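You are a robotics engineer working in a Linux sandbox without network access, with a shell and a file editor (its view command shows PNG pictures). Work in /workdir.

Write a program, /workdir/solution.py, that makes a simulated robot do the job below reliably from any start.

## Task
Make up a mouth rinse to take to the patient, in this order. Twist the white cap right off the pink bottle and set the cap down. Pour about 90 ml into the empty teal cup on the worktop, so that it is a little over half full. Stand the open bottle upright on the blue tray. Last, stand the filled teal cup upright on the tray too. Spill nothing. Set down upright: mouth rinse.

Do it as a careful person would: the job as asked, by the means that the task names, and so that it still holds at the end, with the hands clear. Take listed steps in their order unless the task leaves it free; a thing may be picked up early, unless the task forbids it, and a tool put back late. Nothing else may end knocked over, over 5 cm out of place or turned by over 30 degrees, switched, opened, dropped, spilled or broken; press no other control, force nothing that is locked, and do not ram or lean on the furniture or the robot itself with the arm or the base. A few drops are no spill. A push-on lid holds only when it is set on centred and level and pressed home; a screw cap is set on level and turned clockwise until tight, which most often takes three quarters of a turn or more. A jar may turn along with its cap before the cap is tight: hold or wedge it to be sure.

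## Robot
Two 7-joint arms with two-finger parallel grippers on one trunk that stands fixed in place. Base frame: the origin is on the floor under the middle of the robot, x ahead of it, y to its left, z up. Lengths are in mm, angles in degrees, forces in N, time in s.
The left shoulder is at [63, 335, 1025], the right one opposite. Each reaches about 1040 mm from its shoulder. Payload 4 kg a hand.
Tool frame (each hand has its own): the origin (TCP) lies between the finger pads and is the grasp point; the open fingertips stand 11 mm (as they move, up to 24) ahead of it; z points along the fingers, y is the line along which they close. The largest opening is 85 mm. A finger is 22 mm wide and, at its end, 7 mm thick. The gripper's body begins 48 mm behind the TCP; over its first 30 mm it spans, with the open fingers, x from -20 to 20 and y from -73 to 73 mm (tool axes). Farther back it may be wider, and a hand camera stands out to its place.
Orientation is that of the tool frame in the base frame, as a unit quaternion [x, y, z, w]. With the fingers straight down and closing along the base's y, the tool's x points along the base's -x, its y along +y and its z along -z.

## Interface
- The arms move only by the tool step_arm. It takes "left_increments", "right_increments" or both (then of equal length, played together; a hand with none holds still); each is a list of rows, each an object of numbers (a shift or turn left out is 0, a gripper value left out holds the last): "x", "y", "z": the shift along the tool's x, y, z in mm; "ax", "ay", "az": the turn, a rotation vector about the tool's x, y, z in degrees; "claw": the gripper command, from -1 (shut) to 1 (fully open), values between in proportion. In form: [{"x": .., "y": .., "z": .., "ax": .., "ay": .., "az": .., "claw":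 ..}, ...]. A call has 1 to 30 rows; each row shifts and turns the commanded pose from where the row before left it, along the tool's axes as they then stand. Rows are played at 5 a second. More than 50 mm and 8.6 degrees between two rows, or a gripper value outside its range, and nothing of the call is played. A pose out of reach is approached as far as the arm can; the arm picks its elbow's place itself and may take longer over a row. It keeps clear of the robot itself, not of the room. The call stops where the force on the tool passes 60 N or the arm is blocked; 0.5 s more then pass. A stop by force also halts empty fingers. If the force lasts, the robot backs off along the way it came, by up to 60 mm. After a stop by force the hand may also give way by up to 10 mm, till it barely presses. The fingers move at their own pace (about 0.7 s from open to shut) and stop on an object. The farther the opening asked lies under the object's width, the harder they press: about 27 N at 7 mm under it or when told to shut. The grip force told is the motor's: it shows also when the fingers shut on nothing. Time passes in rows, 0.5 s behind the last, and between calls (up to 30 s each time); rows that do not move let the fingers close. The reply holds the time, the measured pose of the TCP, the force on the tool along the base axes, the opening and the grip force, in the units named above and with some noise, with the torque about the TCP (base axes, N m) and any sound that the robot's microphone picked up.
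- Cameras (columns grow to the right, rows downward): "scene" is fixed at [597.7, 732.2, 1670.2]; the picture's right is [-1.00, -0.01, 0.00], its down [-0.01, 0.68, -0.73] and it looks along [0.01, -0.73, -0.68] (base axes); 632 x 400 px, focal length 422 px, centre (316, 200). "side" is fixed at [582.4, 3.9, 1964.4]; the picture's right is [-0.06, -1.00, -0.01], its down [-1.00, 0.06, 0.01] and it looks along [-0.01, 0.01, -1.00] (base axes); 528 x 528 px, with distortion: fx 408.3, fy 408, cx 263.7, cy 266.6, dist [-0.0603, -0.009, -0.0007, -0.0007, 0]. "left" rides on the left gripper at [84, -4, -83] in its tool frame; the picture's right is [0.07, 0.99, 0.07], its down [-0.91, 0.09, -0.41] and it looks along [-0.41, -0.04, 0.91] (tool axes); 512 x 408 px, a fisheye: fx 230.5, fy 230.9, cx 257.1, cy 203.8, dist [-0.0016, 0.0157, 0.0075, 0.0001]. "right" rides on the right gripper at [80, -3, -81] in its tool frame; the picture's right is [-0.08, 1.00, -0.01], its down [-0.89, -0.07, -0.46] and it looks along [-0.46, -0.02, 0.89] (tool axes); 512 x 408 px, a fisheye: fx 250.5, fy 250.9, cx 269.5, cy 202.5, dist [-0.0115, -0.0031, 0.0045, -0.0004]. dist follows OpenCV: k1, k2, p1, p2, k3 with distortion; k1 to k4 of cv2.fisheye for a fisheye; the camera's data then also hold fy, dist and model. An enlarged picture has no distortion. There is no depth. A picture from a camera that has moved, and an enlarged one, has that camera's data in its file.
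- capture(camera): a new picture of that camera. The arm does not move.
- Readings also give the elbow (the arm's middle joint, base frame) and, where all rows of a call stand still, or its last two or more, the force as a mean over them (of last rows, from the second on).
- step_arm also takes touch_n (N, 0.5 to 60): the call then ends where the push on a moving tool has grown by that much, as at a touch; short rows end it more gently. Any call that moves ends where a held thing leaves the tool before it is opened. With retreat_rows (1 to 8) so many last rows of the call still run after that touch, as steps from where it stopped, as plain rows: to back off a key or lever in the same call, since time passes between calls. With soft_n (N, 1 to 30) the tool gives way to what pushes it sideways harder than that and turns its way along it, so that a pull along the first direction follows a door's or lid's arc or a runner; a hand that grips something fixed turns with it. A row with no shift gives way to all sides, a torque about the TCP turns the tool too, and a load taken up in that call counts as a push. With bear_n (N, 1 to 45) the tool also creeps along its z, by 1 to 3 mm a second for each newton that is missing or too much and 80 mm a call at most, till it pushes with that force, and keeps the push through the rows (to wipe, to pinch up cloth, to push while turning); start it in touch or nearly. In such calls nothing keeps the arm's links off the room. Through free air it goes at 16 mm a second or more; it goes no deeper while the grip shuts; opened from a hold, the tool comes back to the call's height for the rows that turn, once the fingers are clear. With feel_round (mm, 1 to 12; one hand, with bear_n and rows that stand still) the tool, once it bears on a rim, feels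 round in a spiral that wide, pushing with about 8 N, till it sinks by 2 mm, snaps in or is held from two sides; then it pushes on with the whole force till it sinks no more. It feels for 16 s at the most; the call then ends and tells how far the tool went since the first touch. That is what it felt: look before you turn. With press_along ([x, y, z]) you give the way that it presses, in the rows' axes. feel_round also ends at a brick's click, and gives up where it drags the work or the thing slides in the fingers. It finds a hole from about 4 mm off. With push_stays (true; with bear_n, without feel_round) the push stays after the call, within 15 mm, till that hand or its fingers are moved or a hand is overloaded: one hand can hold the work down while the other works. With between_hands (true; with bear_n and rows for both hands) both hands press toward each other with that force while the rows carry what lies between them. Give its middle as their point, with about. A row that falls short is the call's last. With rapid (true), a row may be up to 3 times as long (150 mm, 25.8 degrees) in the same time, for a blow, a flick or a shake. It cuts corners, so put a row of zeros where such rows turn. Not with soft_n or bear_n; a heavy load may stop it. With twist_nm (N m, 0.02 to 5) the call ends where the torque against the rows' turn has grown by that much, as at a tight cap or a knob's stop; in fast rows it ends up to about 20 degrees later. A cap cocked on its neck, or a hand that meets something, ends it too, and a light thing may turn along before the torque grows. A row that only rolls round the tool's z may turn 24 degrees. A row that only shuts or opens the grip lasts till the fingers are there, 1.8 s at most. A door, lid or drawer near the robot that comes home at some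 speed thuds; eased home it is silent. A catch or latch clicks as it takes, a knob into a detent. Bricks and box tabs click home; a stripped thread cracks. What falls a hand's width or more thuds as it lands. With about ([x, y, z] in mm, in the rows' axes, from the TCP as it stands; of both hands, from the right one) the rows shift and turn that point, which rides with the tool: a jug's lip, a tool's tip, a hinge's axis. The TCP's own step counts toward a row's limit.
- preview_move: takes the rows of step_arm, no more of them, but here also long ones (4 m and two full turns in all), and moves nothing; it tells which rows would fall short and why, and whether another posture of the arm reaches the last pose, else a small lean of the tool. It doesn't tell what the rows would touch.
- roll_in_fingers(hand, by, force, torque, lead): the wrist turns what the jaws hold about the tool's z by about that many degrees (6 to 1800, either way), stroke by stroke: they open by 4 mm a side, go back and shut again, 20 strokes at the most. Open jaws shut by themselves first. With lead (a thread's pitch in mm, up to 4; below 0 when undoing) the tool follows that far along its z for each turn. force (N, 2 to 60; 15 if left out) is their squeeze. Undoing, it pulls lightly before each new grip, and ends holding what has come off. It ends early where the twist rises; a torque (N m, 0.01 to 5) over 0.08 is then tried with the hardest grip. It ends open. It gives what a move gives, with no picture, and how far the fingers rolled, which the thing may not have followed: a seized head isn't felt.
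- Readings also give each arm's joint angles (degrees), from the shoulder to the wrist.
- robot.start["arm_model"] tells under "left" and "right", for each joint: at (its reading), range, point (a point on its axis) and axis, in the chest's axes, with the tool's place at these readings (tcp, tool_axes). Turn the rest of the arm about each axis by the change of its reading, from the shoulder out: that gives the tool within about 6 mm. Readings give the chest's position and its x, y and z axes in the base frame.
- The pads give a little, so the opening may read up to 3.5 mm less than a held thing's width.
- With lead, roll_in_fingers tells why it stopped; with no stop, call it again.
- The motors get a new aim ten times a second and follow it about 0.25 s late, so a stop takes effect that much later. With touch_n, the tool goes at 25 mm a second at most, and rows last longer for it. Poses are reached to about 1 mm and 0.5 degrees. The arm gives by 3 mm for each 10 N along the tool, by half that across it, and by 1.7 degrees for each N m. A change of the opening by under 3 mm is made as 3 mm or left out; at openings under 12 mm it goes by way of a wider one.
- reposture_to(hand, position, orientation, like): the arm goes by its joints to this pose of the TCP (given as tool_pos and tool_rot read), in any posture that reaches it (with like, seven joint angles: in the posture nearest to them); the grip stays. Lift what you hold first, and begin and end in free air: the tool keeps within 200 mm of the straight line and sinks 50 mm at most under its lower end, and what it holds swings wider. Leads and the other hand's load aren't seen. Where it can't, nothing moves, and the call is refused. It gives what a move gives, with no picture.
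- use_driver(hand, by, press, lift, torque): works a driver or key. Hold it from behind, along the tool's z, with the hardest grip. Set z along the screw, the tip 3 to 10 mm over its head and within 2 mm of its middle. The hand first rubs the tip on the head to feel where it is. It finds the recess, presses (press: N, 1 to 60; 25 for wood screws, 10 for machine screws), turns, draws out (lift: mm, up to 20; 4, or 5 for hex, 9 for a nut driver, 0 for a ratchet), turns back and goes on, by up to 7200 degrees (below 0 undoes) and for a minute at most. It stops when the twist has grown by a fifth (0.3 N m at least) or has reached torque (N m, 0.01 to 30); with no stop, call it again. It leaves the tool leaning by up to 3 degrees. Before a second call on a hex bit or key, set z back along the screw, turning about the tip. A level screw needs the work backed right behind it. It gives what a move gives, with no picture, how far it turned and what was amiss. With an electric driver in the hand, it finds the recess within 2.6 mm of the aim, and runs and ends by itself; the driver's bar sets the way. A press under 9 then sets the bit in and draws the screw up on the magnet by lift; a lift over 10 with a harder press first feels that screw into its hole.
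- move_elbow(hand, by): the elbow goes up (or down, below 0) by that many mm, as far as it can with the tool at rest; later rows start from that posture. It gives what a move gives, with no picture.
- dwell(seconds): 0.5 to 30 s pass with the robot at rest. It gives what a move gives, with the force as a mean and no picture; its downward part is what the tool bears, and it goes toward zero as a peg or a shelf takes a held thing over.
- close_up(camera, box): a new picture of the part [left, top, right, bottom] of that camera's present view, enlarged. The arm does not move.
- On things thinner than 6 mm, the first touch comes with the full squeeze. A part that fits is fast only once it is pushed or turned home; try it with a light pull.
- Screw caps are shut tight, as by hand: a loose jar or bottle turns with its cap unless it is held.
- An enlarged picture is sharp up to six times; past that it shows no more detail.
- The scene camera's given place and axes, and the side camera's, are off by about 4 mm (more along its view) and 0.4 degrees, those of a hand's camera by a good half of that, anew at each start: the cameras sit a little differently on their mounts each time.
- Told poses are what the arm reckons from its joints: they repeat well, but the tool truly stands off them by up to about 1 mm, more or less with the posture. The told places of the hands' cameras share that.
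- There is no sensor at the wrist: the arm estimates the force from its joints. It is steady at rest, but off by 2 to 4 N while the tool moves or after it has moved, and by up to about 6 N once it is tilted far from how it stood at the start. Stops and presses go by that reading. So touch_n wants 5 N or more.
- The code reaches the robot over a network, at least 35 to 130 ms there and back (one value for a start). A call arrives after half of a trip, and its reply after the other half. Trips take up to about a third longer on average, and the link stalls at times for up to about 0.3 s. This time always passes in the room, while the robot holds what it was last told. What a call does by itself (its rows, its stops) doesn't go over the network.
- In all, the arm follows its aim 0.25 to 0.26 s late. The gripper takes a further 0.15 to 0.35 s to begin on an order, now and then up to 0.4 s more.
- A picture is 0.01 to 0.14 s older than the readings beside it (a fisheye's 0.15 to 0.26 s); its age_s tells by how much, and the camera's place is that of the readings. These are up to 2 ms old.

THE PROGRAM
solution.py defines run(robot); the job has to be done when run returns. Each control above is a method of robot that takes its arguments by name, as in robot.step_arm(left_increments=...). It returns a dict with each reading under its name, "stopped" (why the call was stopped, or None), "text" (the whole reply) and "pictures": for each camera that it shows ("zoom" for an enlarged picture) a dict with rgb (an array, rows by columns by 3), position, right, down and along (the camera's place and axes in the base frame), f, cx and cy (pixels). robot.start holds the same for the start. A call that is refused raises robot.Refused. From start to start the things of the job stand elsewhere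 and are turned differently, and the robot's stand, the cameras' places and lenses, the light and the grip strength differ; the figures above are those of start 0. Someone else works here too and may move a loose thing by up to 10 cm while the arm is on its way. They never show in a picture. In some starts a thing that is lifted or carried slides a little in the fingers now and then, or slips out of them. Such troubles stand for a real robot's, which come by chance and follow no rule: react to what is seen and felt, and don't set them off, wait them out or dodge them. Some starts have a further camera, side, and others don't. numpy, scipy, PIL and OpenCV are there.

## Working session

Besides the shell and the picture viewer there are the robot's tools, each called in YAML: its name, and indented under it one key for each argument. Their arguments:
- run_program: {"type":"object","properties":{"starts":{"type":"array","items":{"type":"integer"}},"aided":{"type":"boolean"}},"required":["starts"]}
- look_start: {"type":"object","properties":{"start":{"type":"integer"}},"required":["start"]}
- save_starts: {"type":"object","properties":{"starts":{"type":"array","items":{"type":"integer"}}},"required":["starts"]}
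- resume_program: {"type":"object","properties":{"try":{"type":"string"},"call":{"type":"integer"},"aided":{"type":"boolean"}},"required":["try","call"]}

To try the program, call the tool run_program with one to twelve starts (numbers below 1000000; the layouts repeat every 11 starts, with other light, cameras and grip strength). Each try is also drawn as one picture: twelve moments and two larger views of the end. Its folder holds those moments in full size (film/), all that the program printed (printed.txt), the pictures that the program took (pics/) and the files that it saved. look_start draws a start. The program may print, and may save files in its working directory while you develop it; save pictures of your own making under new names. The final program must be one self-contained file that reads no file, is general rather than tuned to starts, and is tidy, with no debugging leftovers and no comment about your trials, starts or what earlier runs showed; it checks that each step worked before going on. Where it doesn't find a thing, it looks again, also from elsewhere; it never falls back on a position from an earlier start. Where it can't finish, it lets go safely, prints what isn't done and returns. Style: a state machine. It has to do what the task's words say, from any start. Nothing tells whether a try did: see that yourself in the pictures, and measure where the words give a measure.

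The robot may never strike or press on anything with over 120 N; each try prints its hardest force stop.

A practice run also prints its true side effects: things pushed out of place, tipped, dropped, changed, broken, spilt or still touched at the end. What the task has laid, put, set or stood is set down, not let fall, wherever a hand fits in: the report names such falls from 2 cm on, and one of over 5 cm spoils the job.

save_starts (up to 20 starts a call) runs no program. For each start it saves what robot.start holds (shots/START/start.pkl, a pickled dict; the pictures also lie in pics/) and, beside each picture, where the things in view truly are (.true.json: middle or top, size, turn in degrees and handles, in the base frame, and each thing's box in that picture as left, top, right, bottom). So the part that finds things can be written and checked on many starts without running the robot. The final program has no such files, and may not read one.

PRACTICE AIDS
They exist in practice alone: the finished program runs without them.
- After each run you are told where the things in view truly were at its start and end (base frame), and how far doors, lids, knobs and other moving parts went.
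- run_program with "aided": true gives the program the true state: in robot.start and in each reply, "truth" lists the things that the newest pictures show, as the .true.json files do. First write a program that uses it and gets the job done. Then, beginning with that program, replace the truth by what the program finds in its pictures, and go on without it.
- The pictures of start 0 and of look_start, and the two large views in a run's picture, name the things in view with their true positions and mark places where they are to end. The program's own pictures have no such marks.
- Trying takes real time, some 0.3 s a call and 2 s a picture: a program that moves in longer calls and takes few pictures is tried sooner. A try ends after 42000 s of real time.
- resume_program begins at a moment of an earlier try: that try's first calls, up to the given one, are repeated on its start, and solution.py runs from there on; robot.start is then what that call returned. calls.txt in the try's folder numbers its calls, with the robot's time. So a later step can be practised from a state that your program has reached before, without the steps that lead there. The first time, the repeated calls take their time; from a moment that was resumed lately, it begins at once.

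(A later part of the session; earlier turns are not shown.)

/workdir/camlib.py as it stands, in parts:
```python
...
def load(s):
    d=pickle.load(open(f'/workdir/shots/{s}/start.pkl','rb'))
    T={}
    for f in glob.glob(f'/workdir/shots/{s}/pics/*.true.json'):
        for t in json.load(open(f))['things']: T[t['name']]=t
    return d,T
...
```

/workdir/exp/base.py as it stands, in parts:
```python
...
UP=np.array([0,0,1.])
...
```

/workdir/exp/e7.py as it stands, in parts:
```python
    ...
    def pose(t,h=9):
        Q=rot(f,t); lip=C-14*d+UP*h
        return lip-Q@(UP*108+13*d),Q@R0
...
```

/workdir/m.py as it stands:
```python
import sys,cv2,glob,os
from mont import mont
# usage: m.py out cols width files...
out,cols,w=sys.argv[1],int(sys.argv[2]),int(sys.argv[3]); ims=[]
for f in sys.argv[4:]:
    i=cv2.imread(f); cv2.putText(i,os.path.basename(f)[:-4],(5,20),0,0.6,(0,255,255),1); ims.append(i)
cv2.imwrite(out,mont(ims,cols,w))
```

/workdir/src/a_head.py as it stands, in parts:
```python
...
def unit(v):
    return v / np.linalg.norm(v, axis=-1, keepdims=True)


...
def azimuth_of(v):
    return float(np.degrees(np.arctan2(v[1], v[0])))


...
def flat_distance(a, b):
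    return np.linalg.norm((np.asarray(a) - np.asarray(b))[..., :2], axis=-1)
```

View /workdir/start0/pics/000_scene.png

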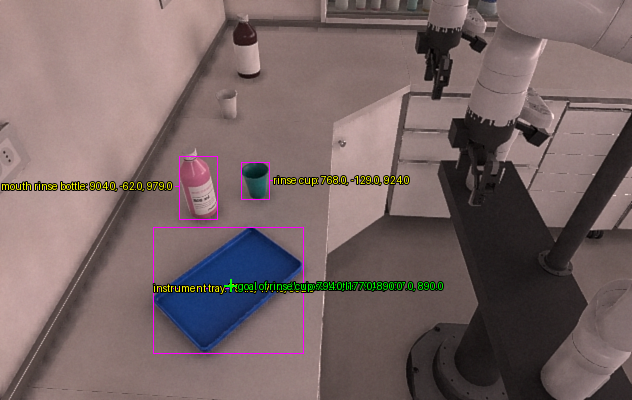

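```bash
cd /workdir && python tv.py && nproc && cat exp/e8.py && cat exp/e2.py | head -60
```

```text
0 True z -0.2 (rough -2) [-1.   1.2] 0.9% [-2.1  1.8] 0.5% [-1.3  2.1] 1.2% [0.85, 1.0, 0.95, 0.94, 0.88, 0.91, 0.95, 0.95, 0.87] edge -3.0 565 1095 512
1 True z -4.9 (rough -43) [1.2 3. ] 1.4% [0.6 2.1] 1.9% [-0.2  0.7] 1.5% [0.92, 0.93, 0.47, 0.83, 0.87, 0.87, 0.93, 1.0, 0.88] edge -0.5 545 1070 505
2 True z -2.2 (rough -8) [-0.9 -1.2] 1.4% [0.2 0.1] 1.6% [ 0.5 -0.8] 1.5% [0.8, 0.96, 0.95, 0.93, 0.88, 0.9, 0.79, 0.86, 0.87] edge -4.5 545 1060 508
3 True z -2.0 (rough 0) [-2.5 -0.2] 1.3% [-1.5  1.8] 1.2% [ 0.7 -0.5] 2.1% [0.83, 1.0, 0.98, 0.82, 0.72, 0.68, 0.94, 0.97, 0.88] edge 0.0 540 1040 502
4 True z 0.3 (rough -14) [-1.6 -1.3] 0.6% [-2.3  0.7] 0.3% [-0.9  1.1] 0.7% [0.52, 1.0, 0.64, 0.76, 0.93, 0.81, 0.81, 0.84, 0.85] edge 3.5 555 1075 517
5 True z -2.1 (rough -22) [-3.7  0.1] 0.8% [-3.8  3.4] 0.9% [-1.6  3.5] 1.1% [0.54, 0.8, 0.67, 0.86, 0.96, 0.91, 0.33, 0.92, 0.82] edge -4.5 535 1045 506
6 True z 0.5 (rough -5) [ 0.8 -0.2] 1.0% [ 1.3 -0.1] 0.5% [ 1.3 -1. ] 1.2% [0.84, 0.99, 0.96, 0.84, 0.89, 0.91, 0.92, 0.91, 0.89] edge 2.0 545 1060 510
7 True z -0.3 (rough -7) [-0.6  1.8] 1.3% [0.7 4.1] 1.5% [1.6 2.9] 1.4% [0.93, 0.85, 0.73, 0.74, 0.96, 0.85, 0.93, 0.93, 0.81] edge 0.5 545 1050 511
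8 True z -18.3 (rough -96) [-1.7 28.4] -3.5% [-6.  7.] -3.5% [ 6.2 10.1] -3.9% [0.42, 0.32, 0.2, 0.21, 0.29, 0.0, 0.57, 0.68, 0.51] edge 41.5 595 1130 543
10 True z 0.2 (rough -11) [-1.4 -2.1] 0.0% [-1.1  1.5] -0.0% [-0.4  0.6] 1.3% [0.96, 0.91, 0.93, 0.59, 0.85, 0.85, 0.85, 0.84, 0.82] edge 2.5 530 1030 509
20 True z -2.6 (rough -1) [-1.1 -0.4] 1.1% [-1.1  0.1] 1.0% [-1.5 -1. ] 1.1% [1.0, 0.91, 0.99, 0.84, 0.75, 0.79, 0.96, 1.0, 0.87] edge 2.0 540 1055 510
1.5882840156555176
2
def run(robot):
    import pickle
    b=Bot(robot); st=robot.start; out={'start':st,'pics':[]}
    K={h:Kin(st['arm_model'][h],np.array(st['chest position']),st['chest axes']) for h in('left','right')}
    for h,sg in(('left',1),('right',-1)):
        p=np.array([520,230*sg,1200.]); R=aim(-10*sg,55)
        q=K[h].ik(p,R,[10,0,0,90,0,50,0]); b.repo(h,p,R,q)
    things={}
    full={}
    for cam in st['pictures']:
        r=robot.capture(camera=cam); full[cam]=r['pictures'][cam]; out['pics'].append((cam,'full',full[cam]))
        for t in r['truth']: things[(t['name'],round(t['centre'][1]/20))]=t
    out['things']=list(things.values()); out['readings']={k:v for k,v in r.items() if k!='pictures'}
    cups=sorted([t for t in things.values() if t['name']=='rinse cup' and t['centre'][1]<800],key=lambda t:-t['centre'][1])
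    T={t['name']:t for t in things.values()}
    for cam in ('scene','left','right'):
        for n,t,rad in(('bottle',T['mouth rinse bottle'],140),('cup',cups[0],90),('tray',T['instrument tray'],200)):
            try: out['pics'].append((cam,n,zoom(robot,cam,full[cam],t['centre'],rad)['pictures']['zoom']))
            except robot.Refused as e: print(cam,n,e)
    for cam in ('left','right'):
        for box in ([20,30,260,270],[252,30,492,270]):
            out['pics'].append((cam,'wide',robot.close_up(camera=cam,box=box)['pictures']['zoom']))
    pickle.dump(out,open('survey.pkl','wb'))
def run(robot):
    b=Bot(robot); z0=860
    p,R=b.pose('right')
    b.go('right',[600,-240,p[2]],tag='over')
    b.go('right',[600,-240,z0+40],tag='low')
    b.go('right',[600,-240,z0+15],v=3,touch_n=6,tag='touch')
    b.grip('right',50)
    b.go('right',[560,-300,z0+200],tag='up')
    C=np.array([743,-335,941.])
    Rr=aim(20,30); cam=C-aim(20,55)[:,2]*230
    b.repo('right',cam-Rr@np.array([82,0,-82]),Rr,[0,10,0,110,0,-10,0])
    c=robot.capture(camera='right')['pictures']['right']
    zoom(robot,'right',c,C-UP*15,55)
    az=-35; R0=aim(az,10); f=aim(az,0)[:,2]; d=np.cross(f,UP)
    prof=np.array([[13,0],[13,-17],[16,-18],[16,-21],[14,-22],[22,-35],[32,-50],[35,-58],[35,-188]])
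    prof=np.concatenate([np.linspace(prof[i],prof[i+1],20) for i in range(len(prof)-1)])
    def pose(t):
        s,c=np.sin(np.radians(t)),np.cos(np.radians(t))
        u=-12+(prof[:,0]-13)*c+prof[:,1]*s; v=-(prof[:,0]-13)*s+prof[:,1]*c
        h=max(12,8-v[u>-44].min())
        Q=rot(f,t); lip=C-12*d+UP*h
        return lip-Q@(UP*108+13*d),Q@R0
    p,R=b.pose('left')
    b.go('left',p+UP*110,v=15,tag='lift')
    p,R=pose(30); print(p)
    b.go('left',p*[1,1,0]+UP*1050-d*30,R0,v=15,tag='carry')
    b.path('left',[pose(t) for t in (30,35,40)],v=8,w=3,tag='tilt')
    for t in range(42,80,2):
        b.go('left',*pose(t),tag=str(t))
        b.last=robot.dwell(seconds=1.5); print('   ',b.last['left_ft_force'],b.last['left_ft_torque'],[l for l in b.last['text'].split('\n') if not l.startswith(('left_','right_','chest','time'))])
        r=zoom(robot,'right',c,C-UP*15,55)
    print(r['truth'])
    robot.capture(camera='right');robot.capture(camera='left');robot.capture(camera='scene')
```

View /workdir/viz/a.png

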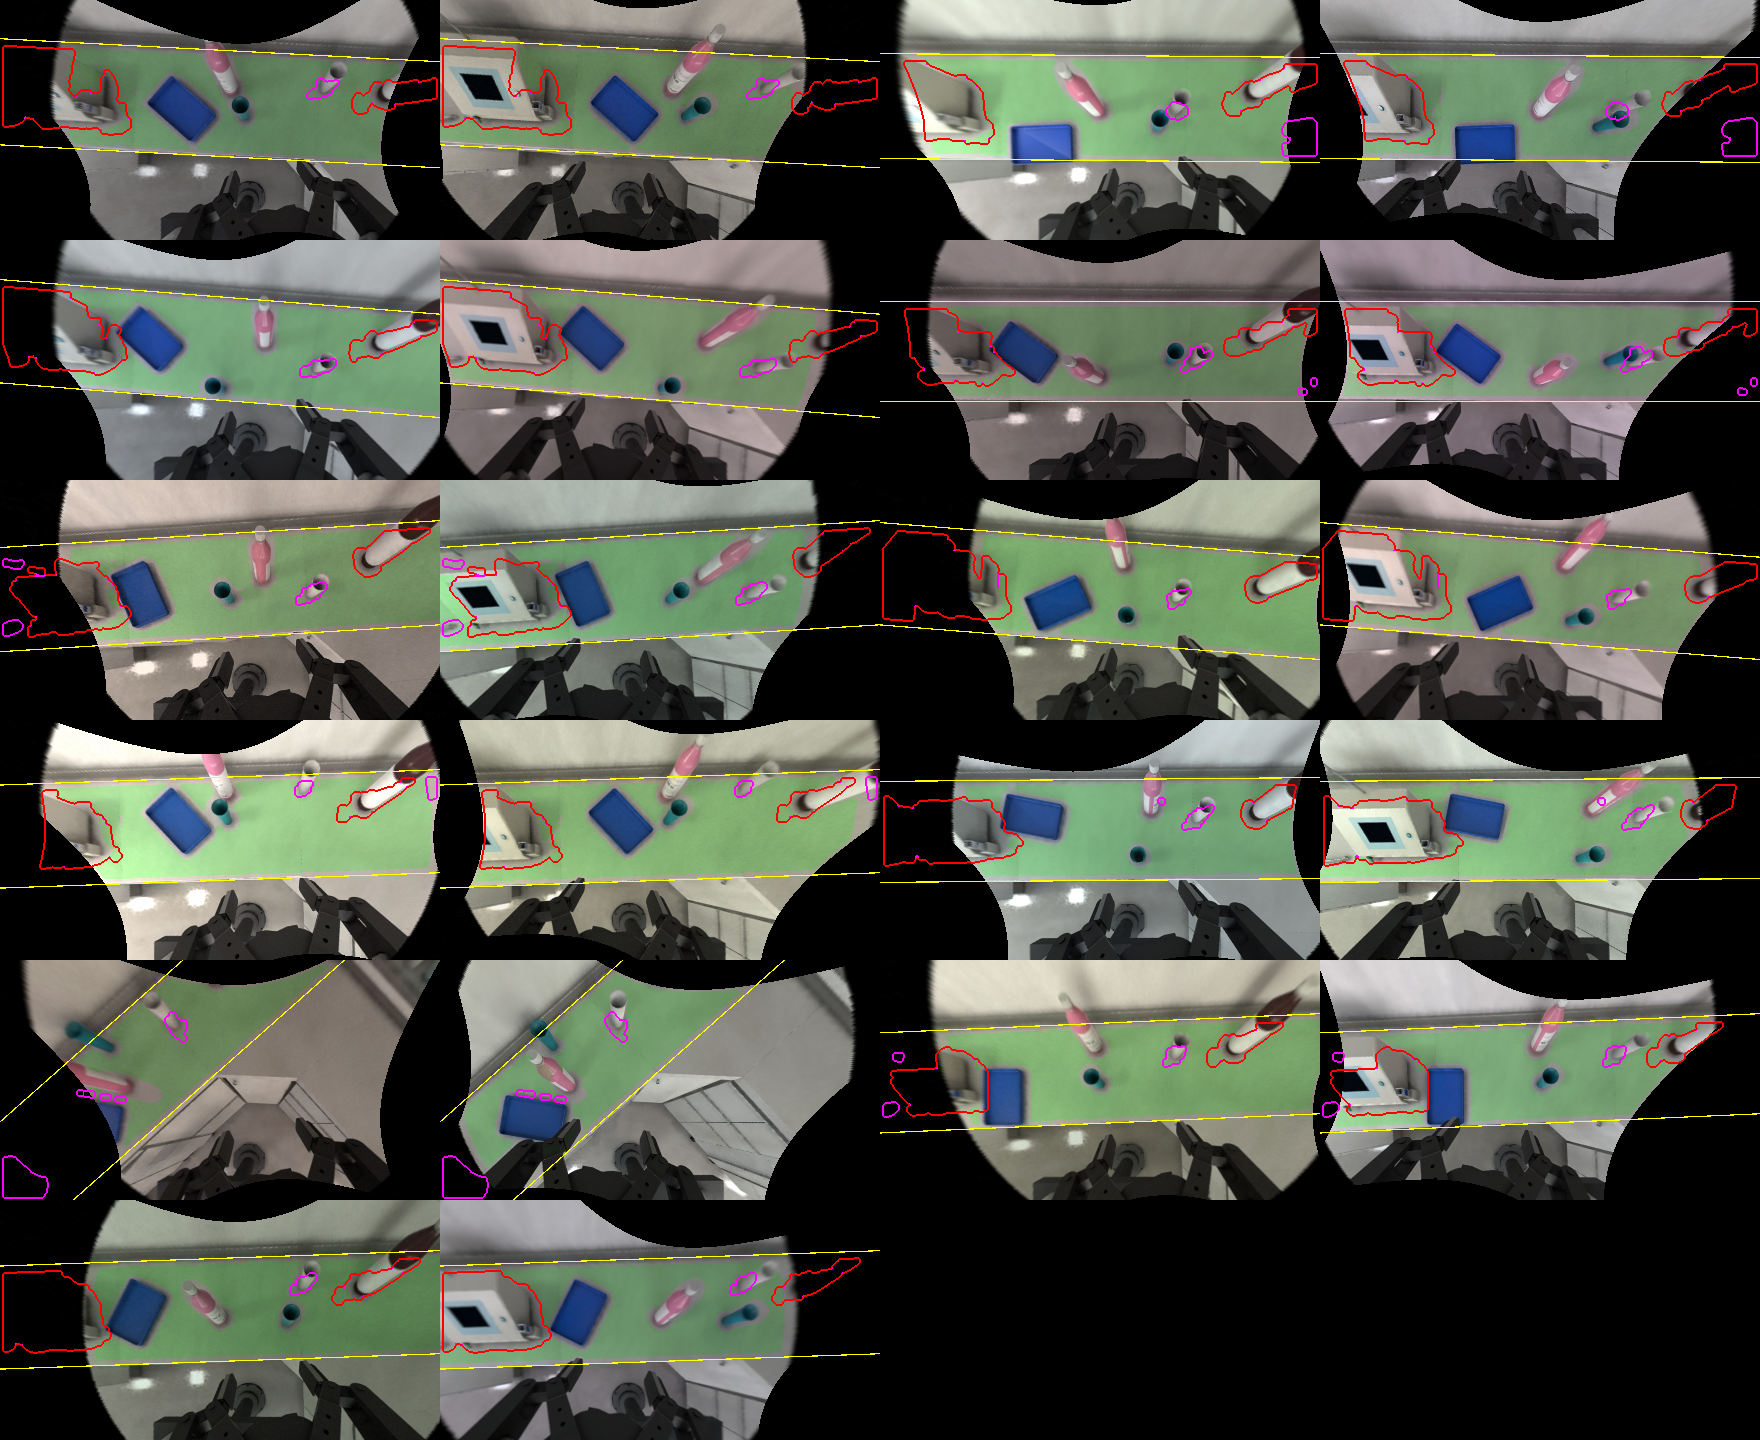

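```bash
cd /workdir && python m.py viz/b.png 4 480 $(for s in 0 1 2 3 4 5 6 7 8 9 10; do ls shots/$s/pics/*scene.png; done) && ls shots/0/pics runs runs/009_start9 && cat runs/009_start9/calls.txt | tail -5
```

```text
runs:
003_start9
004_start9
005_start9
006_start9
007_start9
008_start9
009_start9
010_start0
010_start1
010_start10
010_start2
010_start20
010_start3
010_start4
010_start5
010_start6
010_start7
010_start8

runs/009_start9:
calls.txt
film
film.png
pics
printed.txt
solution.py

shots/0/pics:
000_left.json
000_left.png
000_left.true.json
000_right.json
000_right.png
000_right.true.json
000_scene.json
000_scene.png
000_scene.true.json
000_side.json
000_side.png
000_side.true.json
125 170.1 s dwell
126 170.2 s close_up
127 172.3 s dwell
128 172.4 s close_up
129 172.5 s close_up
```

View /workdir/viz/b.png

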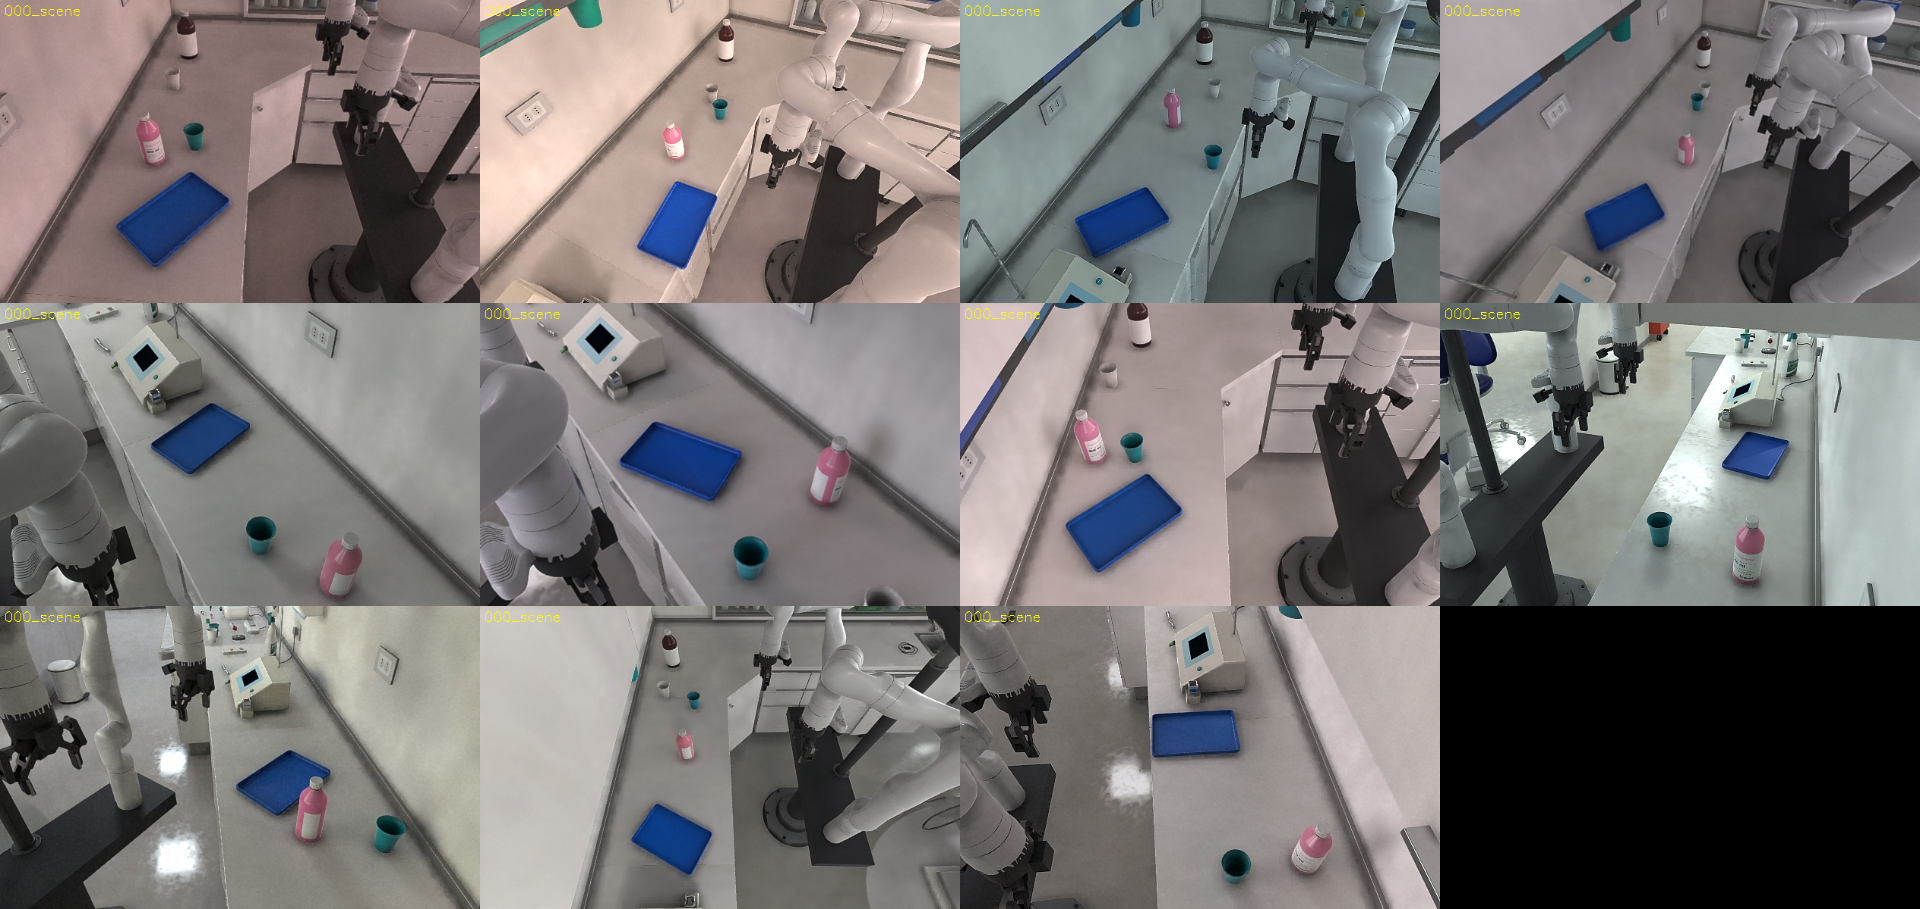

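```bash
cd /workdir && python - <<'E'
import pickle,numpy as np
d=pickle.load(open('shots/0/start.pkl','rb'))
print(d.keys()); m=d['arm_model']['left']
for k,v in m.items(): print(k,np.round(v,2).tolist())
print({k:(v if k!='rgb' else v.shape) for k,v in d['pictures']['left'].items()})
E
grep -h "^repo\|^touch\|^lift" runs/009_start9/printed.txt | cut -c1-330; grep -A3 "^7[68]\|^9[0-9]" runs/009_start9/printed.txt | cut -c1-330 | head -20; cat runs/003_start9/printed.txt | cut -c1-300 | tail -32
```

```text
dict_keys(['stopped', 'text', 'time_s', 'left_tool_pos', 'left_tool_rot', 'left_ft_force', 'left_ft_torque', 'left_width', 'left_grip_force', 'left_joint angles', 'left_elbow', 'right_tool_pos', 'right_tool_rot', 'right_ft_force', 'right_ft_torque', 'right_width', 'right_grip_force', 'right_joint angles', 'right_elbow', 'chest position', 'chest axes', 'pictures', 'arm_model'])
at [30.79, 1.08, 1.06, 79.8, -0.04, 99.21, 150.2]
range [[-175.0, 175.0], [-126.0, 126.0], [-175.0, 175.0], [2.0, 145.0], [-175.0, 175.0], [-117.0, 117.0], [-175.0, 175.0]]
point [[60.0, 330.0, -128.4], [62.8, 334.6, 0.0], [69.4, 338.1, 210.3], [69.7, 330.5, 420.7], [245.2, 222.9, 453.7], [336.0, 170.9, 470.5], [335.6, 170.8, 303.0]]
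axis [[0.0, 0.0, -1.0], [0.51, 0.86, 0.0], [0.02, -0.01, 1.0], [0.5, 0.87, 0.0], [0.86, -0.49, 0.16], [0.5, 0.87, -0.0], [-0.0, 0.0, -1.0]]
90.5 t 162.9 left [ 813.9 -238.   963.6] err [-0.5  0.2  0.2] [-0.08 -0.08  0.22] F [2.4, -2.0, -1.8] T [0.03, 0.24, -0.01] w 68.7 87.1 q [65.7, 84.3, 66.0, 58.6, -32.5, -21.9, 53.0] el [240.9, -48.0, 1060.9] STOP None
92.0 t 163.8 left [ 813.7 -238.9  967.1] err [-0.5 -0.4  0.8] [-0.14 -0.01  0.18] F [3.4, -1.2, -1.8] T [0.07, 0.2, -0.27] w 68.7 87.4 q [66.0, 84.4, 66.8, 58.6, -32.6, -21.6, 53.8] el [239.1, -49.1, 1060.1] STOP None
93.5 t 164.6 left [ 813.4 -238.6  969.3] err [-0.5  0.3  0.2] [0.03 0.01 0.22] F [2.4, -1.3, -2.7] T [-0.1, 0.02, -0.16] w 68.7 86.8 q [66.2, 84.5, 67.6, 58.8, -32.2, -21.5, 54.5] el [238.0, -50.0, 1059.0] STOP None
94.5 t 165.5 left [ 813.3 -240.3  970.8] err [-0.4 -1.1 -0.1] [-0.03  0.    0.15] F [2.5, -2.0, -1.7] T [0.02, 0.21, -0.09] w 68.7 86.8 q [66.3, 84.8, 68.3, 58.5, -32.7, -21.3, 55.0] el [236.8, -51.0, 1057.0] STOP None
95.5 t 166.4 left [ 813.4 -239.8  973.2] err [-0.1 -0.3  0.4] [0.1  0.13 0.27] F [2.1, -1.0, -1.0] T [-0.03, 0.25, -0.05] w 68.7 87.0 q [66.4, 84.7, 68.6, 58.6, -32.2, -21.1, 55.4] el [236.8, -51.0, 1057.0] STOP None
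 t 168.0 left [ 814.6 -237.8  947.4] err [-0.2 -0.2  0.9] [-0.16  0.09 -0.28] F [2.4, -2.0, -1.3] T [-0.06, 0.15, 0.02] w 68.7 87.1 q [64.0, 82.3, 59.4, 58.6, -30.6, -23.3, 47.2] el [251.0, -42.1, 1076.0] STOP None
chest axes: [[1.0, 0.0, 0.0], [0.0, 1.0, 0.0], [0.0, 0.0, 1.0]]
stopped in row 7 (left hand): the force on the tool changed by as much as was asked; the commanded pose now lies on the row's line, as far along as the tool got
above t 25.5 right [ 619.4 -110.1 1117.8] err [-0.6 -0.1 -0.2] [0.   0.23 0.11] F [-0.6, 0.6, 2.5] T [-0.02, -0.15, 0.09] w 85.3 0.0 q [15.4, 50.5, -39.7, 18.9, 32.6, 114.3, 151.6] el [371.9, -250.9, 1295.0] STOP None
{'mouth rinse bottle': {'name': 'mouth rinse bottle', 'centre': [620.0, -111.0, 954.0], 'size': [70.0, 70.0, 188.0], 'yaw': -70.0, 'tilt': 0, 'foot_top_z': [860.0, 1048.0]}, 'rinse cup': {'name': 'rinse cup', 'centre': [920.0, -418.0, 900.0], 'size': [71.0, 68.0, 81.0], 'yaw': -88.0, 'tilt': 0, 'foo
{'mouth rinse bottle': {'name': 'mouth rinse bottle', 'centre': [620.0, -111.0, 954.0], 'size': [70.0, 70.0, 188.0], 'yaw': -70.0, 'tilt': 0, 'foot_top_z': [860.0, 1048.0]}, 'rinse cup': {'name': 'rinse cup', 'centre': [920.0, -418.0, 900.0], 'size': [71.0, 68.0, 81.0], 'yaw': -88.0, 'tilt': 0, 'foo
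on t 27.8 right [ 619.8 -109.9 1053.3] err [-0.2  0.1  0.3] [ 0.   -0.    0.11] F [-0.2, -0.5, 2.0] T [0.24, -0.05, 0.01] w 85.3 0.0 q [8.9, 48.0, -41.4, 39.7, 29.9, 99.2, 145.8] el [367.0, -288.9, 1310.1] STOP None
grip 0 t 29.8 right [ 620.2 -110.2 1052.8] err [ 0.2 -0.2 -0.2] [-0.11 -0.    0.  ] F [0.0, -1.1, 2.0] T [0.26, -0.01, 0.02] w 30.4 86.8 q [8.8, 48.0, -41.4, 39.8, 29.9, 99.1, 145.8] el [367.0, -288.9, 1310.1] STOP None
time_s: 66.7
left_tool_pos: [619.4, -110.2, 940.0]
left_tool_rot: [0.708, -0.293, 0.594, 0.244]
left_ft_force: [2.0, -1.7, -0.6]
left_ft_torque: [0.07, 0.1, 0.03]
left_width: 68.7
left_grip_force: 87.9
left_joint angles: [28.7, 50.2, -6.3, 113.5, 12.4, -62.8, 1.4]
left_elbow: [345.9, 180.1, 1294.0]
right_tool_pos: [618.8, -111.3, 1061.8]
right_tool_rot: [-0.086, 0.996, 0.0, 0.002]
right_ft_force: [0.4, -0.7, 2.5]
right_ft_torque: [0.2, 0.02, -0.05]
right_width: 30.4
right_grip_force: 90.7
right_joint angles: [10.0, 46.8, -37.4, 39.0, 26.8, 99.5, 157.2]
right_elbow: [361.1, -284.0, 1316.0]
chest position: [0.1, -0.0, 1024.7]
chest axes: [[1.0, 0.0, 0.0], [0.0, 1.0, 0.0], [0.0, 0.0, 1.0]]
fingers rolled: -370.0
strokes: 3
stopped: it has come off its thread and is still held
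{'mouth rinse bottle': {'name': 'mouth rinse bottle', 'centre': [620.0, -111.0, 954.0], 'size': [70.0, 70.0, 188.0], 'yaw': -70.0, 'tilt': 0, 'foot_top_z': [860.0, 1048.0]}, 'rinse cup': {'name': 'rinse cup', 'centre': [920.0, -418.0, 900.0], 'size': [71.0, 68.0, 81.0], 'yaw': -88.0, 'tilt': 0, 'foo
up t 68.4 right [ 618.5 -110.8 1101.5] err [-0.3  0.5 -0.3] [-0.11 -0.01 -0.  ] F [-0.1, -0.1, 2.5] T [0.15, -0.09, -0.01] w 30.4 90.8 q [13.2, 47.9, -36.3, 27.9, 27.7, 108.1, 159.7] el [362.9, -265.9, 1310.2] STOP None
{'mouth rinse bottle': {'name': 'mouth rinse bottle', 'centre': [620.0, -111.0, 954.0], 'size': [70.0, 70.0, 188.0], 'yaw': -70.0, 'tilt': 0, 'foot_top_z': [860.0, 1048.0]}, 'rinse cup': {'name': 'rinse cup', 'centre': [920.0, -418.0, 900.0], 'size': [71.0, 68.0, 81.0], 'yaw': -88.0, 'tilt': 0, 'fooTraceback (most recent call last):
  File "<stdin>", line 4, in <module>
    return _wrapfunc(a, 'round', decimals=decimals, out=out)
    return _wrapit(obj, method, *args, **kwds)
    result = getattr(arr, method)(*args, **kwds)
numpy._core._exceptions._UFuncOutputCastingError: Cannot cast ufunc 'multiply' output from dtype('float64') to dtype('bool') with casting rule 'same_kind'
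```

```bash
cd /workdir && python - <<'E'
import pickle,numpy as np
d=pickle.load(open('shots/0/start.pkl','rb'))
m=d['arm_model']['left']
print({k:v for k,v in m.items() if k not in('at','range','point','axis')})
print({k:(v if k!='rgb' else v.shape) for k,v in d['pictures']['left'].items()})
for s in range(0,40,3):
    d=pickle.load(open(f'shots/{s}/start.pkl','rb')); print(s,d['left_tool_pos'],d['right_tool_pos'],d['left_joint angles'],d['left_width'],np.round(d['pictures']['side']['position']))
E
cat > src/c_arm.py <<'E'

# ---------------------------------------------------------------- arms

# Spheres (x, y, z, radius) round one half of the open hand, in its tool frame.
HALF_HAND = np.array([(0, 46, 2, 11), (0, 50, -18, 13), (0, 55, -40, 19), (0, 52, -62, 22), (0, 30, -80, 24),
                      (80, 0, -101, 26), (55, 28, -155, 27), (-50, 11, -91, 8), (-50, 11, -114, 8),
                      (0, 0, -125, 40), (0, 0, -165, 42), (0, 0, -210, 45), (0, 0, -260, 48), (0, 0, -312, 52)], float)
HAND = np.unique(np.vstack([HALF_HAND, HALF_HAND * (1, -1, 1, 1)]), axis=0)


class Arm:
    """The kinematics of one arm, and the room that it takes."""

    def __init__(self, hand, readings):
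        model, chest = readings["arm_model"][hand], np.array(readings["chest axes"])
        self.at = np.array(model["at"])
        self.low, self.high = (np.array(model["range"]) + (3, -3)).T
        self.points = np.array(readings["chest position"]) + np.array([*model["point"], model["tcp"]]) @ chest
        self.axes = unit(np.array(model["axis"]) @ chest)
        self.tool = (np.array(model["tool_axes"]) @ chest).T
        self.shoulder = self.points[1]
        self.upper, self.fore, self.hand = np.linalg.norm(np.diff(self.points[1::2], axis=0), axis=1)

    def chain(self, joints):
        """The joints' points followed by the TCP, the joints' axes, and the tool's axes."""
        turns = Rotation.from_rotvec(self.axes * np.radians(joints - self.at)[:, None]).as_matrix()
        frames = np.array(list(itertools.accumulate(turns, np.matmul)))
        links = np.einsum("nij,nj->ni", frames, self.points[1:] - self.points[:-1])
        points = np.cumsum(np.vstack([self.points[0], links]), axis=0)
        return points, np.einsum("nij,nj->ni", frames, self.axes), frames[-1] @ self.tool

    def solve(self, pose, joints, free=1.0, rounds=8):
        """The joints that the least motion takes to the pose, as the controller finds them; else None."""
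        for _ in range(rounds):
            points, axes, R = self.chain(joints)
            miss = np.concatenate([(pose.p - points[-1]) / 300, Rotation.from_matrix(pose.R @ R.T).as_rotvec()])
            if np.linalg.norm(miss) < 2e-3:
                return joints
            slope = np.vstack([np.cross(axes, points[-1] - points[:-1]).T / 300, axes.T]) * free
            step = slope.T @ np.linalg.solve(slope @ slope.T + 1e-3 * np.eye(6), miss)
            joints = np.clip(joints + np.degrees(step) * min(1, 0.35 / np.abs(step).max()), self.low, self.high)
        return None

    def postures(self, pose):
        """Joints that reach the pose: first with the elbow up, then with it swung aside."""
        wrist = pose.p - self.hand * pose.R[:, 2]
        swing = azimuth_of(wrist - self.shoulder) - azimuth_of(self.points[5] - self.shoulder)
        for swivel in (0, 25, -25, 55, -55):
            found = []
            for bend in (-60, 60):
                seed = np.array([self.at[0] + self.axes[0, 2] * swing, 35, swivel, 90, 0, bend, 0])
                found.append(self.solve(pose, seed, np.arange(7) != 2, 30))
            found = [joints for joints in found if joints is not None and np.abs(joints[4::2]).max() < 125]
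            if found:
                yield min(found, key=lambda joints: np.abs(joints[4::2]).sum())

    def spheres(self, pose, elbow):
        """Spheres round hand and arm; works on stacks of poses."""
        wrist, elbow = (pose.p - self.hand * pose.R[..., 2])[..., None, :], elbow[..., None, :]
        parts = np.linspace(0.2, 1, 5)[:, None]
        links = np.concatenate([wrist + parts * (elbow - wrist), elbow + parts * (self.shoulder - elbow)], axis=-2)
        return np.concatenate([placed(HAND, pose), np.insert(links, 3, 55, axis=-1)], axis=-2)

    def body(self, joints):
        points, _, R = self.chain(joints)
        return self.spheres(Pose(points[-1], R), points[3])

    def sketch(self, pose):
        """The spheres with the elbow up, and by how much the poses lie within reach."""
        wrist = pose.p - self.hand * pose.R[..., 2]
        span = np.linalg.norm(wrist - self.shoulder, axis=-1, keepdims=True)
        out, part = (wrist - self.shoulder) / span, (span ** 2 + self.upper ** 2 - self.fore ** 2) / (2 * span)
        rise = np.sqrt(np.maximum(self.upper ** 2 - part ** 2, 0))
        elbow = self.shoulder + part * out + rise * unit(UP - out * out[..., 2:])
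        bend = np.degrees(np.arccos(np.clip((unit(wrist - elbow) * pose.R[..., 2]).sum(axis=-1), -1, 1)))
        ease = np.min([span[..., 0] - 260, self.upper + self.fore - 6 - span[..., 0], 3 * (113 - bend),
                       flat_distance(wrist, UP) - 170], axis=0)
        return self.spheres(pose, elbow), ease
E
```

```text
{'slides': [False, False, False, False, False, False, False], 'tcp': [335.4, 170.9, 161.0], 'tool_axes': [[-1.0, -0.0011, 0.0016], [-0.0011, 1.0, 0.0005], [-0.0016, 0.0005, -1.0]]}
{'position': array([ 252. ,  165.8, 1269.9]), 'right': array([-0.0651,  0.9952, -0.0723]), 'down': array([0.9094, 0.0891, 0.4063]), 'along': array([ 0.4107, -0.0393, -0.9109]), 'f': 230.5, 'cx': 257.1, 'cy': 203.8, 'fy': 230.9, 'dist': array([-0.0016,  0.0157,  0.0075,  0.0001]), 'model': 'fisheye', 'age_s': 0.185, 'rgb': (408, 512, 3)}
0 [335.5, 171.0, 1185.9] [332.2, -175.6, 1186.1] [30.8, 1.1, 1.1, 79.8, 0.0, 99.2, 150.2] 85.0 [ 582.    4. 1964.]
3 [348.8, 140.5, 1217.1] [437.0, -142.0, 1138.8] [28.0, 6.0, -6.0, 68.7, 0.6, 105.4, 146.3] 85.2 [ 609. -189. 1985.]
6 [331.2, 178.0, 1204.0] [353.8, -129.6, 1190.0] [27.4, 0.6, -1.6, 76.9, 0.0, 102.5, 151.0] 85.3 [ 536.  -51. 1918.]
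9 [328.6, 183.4, 1214.9] [411.5, -204.6, 1158.9] [34.8, 0.1, 6.5, 75.4, 0.0, 104.6, 151.6] 85.3 [ 390.   63. 2003.]
12 [340.3, 160.6, 1183.2] [339.1, -163.4, 1182.8] [27.3, 2.4, -3.9, 78.9, 0.2, 98.7, 148.8] 85.2 [ 429.   63. 1972.]
15 [427.6, 169.0, 1153.6] [315.4, -569.6, 1188.0] [-5.6, 16.1, -41.5, 72.0, 10.6, 95.8, 146.3] 85.3 [ 468. -163. 2141.]
18 [367.0, 82.2, 1132.9] [337.1, -166.2, 1186.4] [40.3, 10.9, 1.9, 78.2, -0.3, 90.8, 141.6] 85.2 [ 413.  408. 2280.]
21 [399.3, 228.0, 1173.3] [362.7, -100.1, 1146.8] [-4.8, 7.0, -25.2, 76.4, 3.0, 97.2, 160.2] 85.2 [ 463.  194. 2302.]
24 [356.8, 118.5, 1149.8] [403.7, -219.2, 1149.5] [27.9, 7.2, -8.7, 79.8, 1.1, 93.0, 143.6] 85.1 [ 504.  -48. 1946.]
27 [343.8, 152.8, 1210.0] [322.3, -193.9, 1218.4] [34.7, 3.9, 3.3, 72.3, -0.2, 103.8, 148.5] 85.3 [ 574.  161. 1979.]
30 [325.8, 434.7, 1184.8] [373.2, 46.8, 1184.6] [-31.2, -3.1, -8.7, 84.1, -0.4, 99.1, -157.5] 85.2 [ 487.  274. 2016.]
33 [361.2, 108.2, 1208.3] [354.6, -124.5, 1206.9] [37.1, 9.4, 1.2, 66.2, -0.2, 104.3, 144.1] 85.1 [ 598. -115. 1917.]
36 [415.7, 195.0, 1138.2] [338.7, -163.8, 1182.7] [6.6, 10.0, -17.5, 79.0, 3.0, 91.5, 156.2] 85.3 [ 607.  335. 1978.]
39 [349.5, 137.4, 1207.9] [337.0, -167.0, 1220.1] [22.7, 6.1, -12.5, 70.4, 1.3, 103.5, 145.2] 85.2 [ 568.  305. 1945.]
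```

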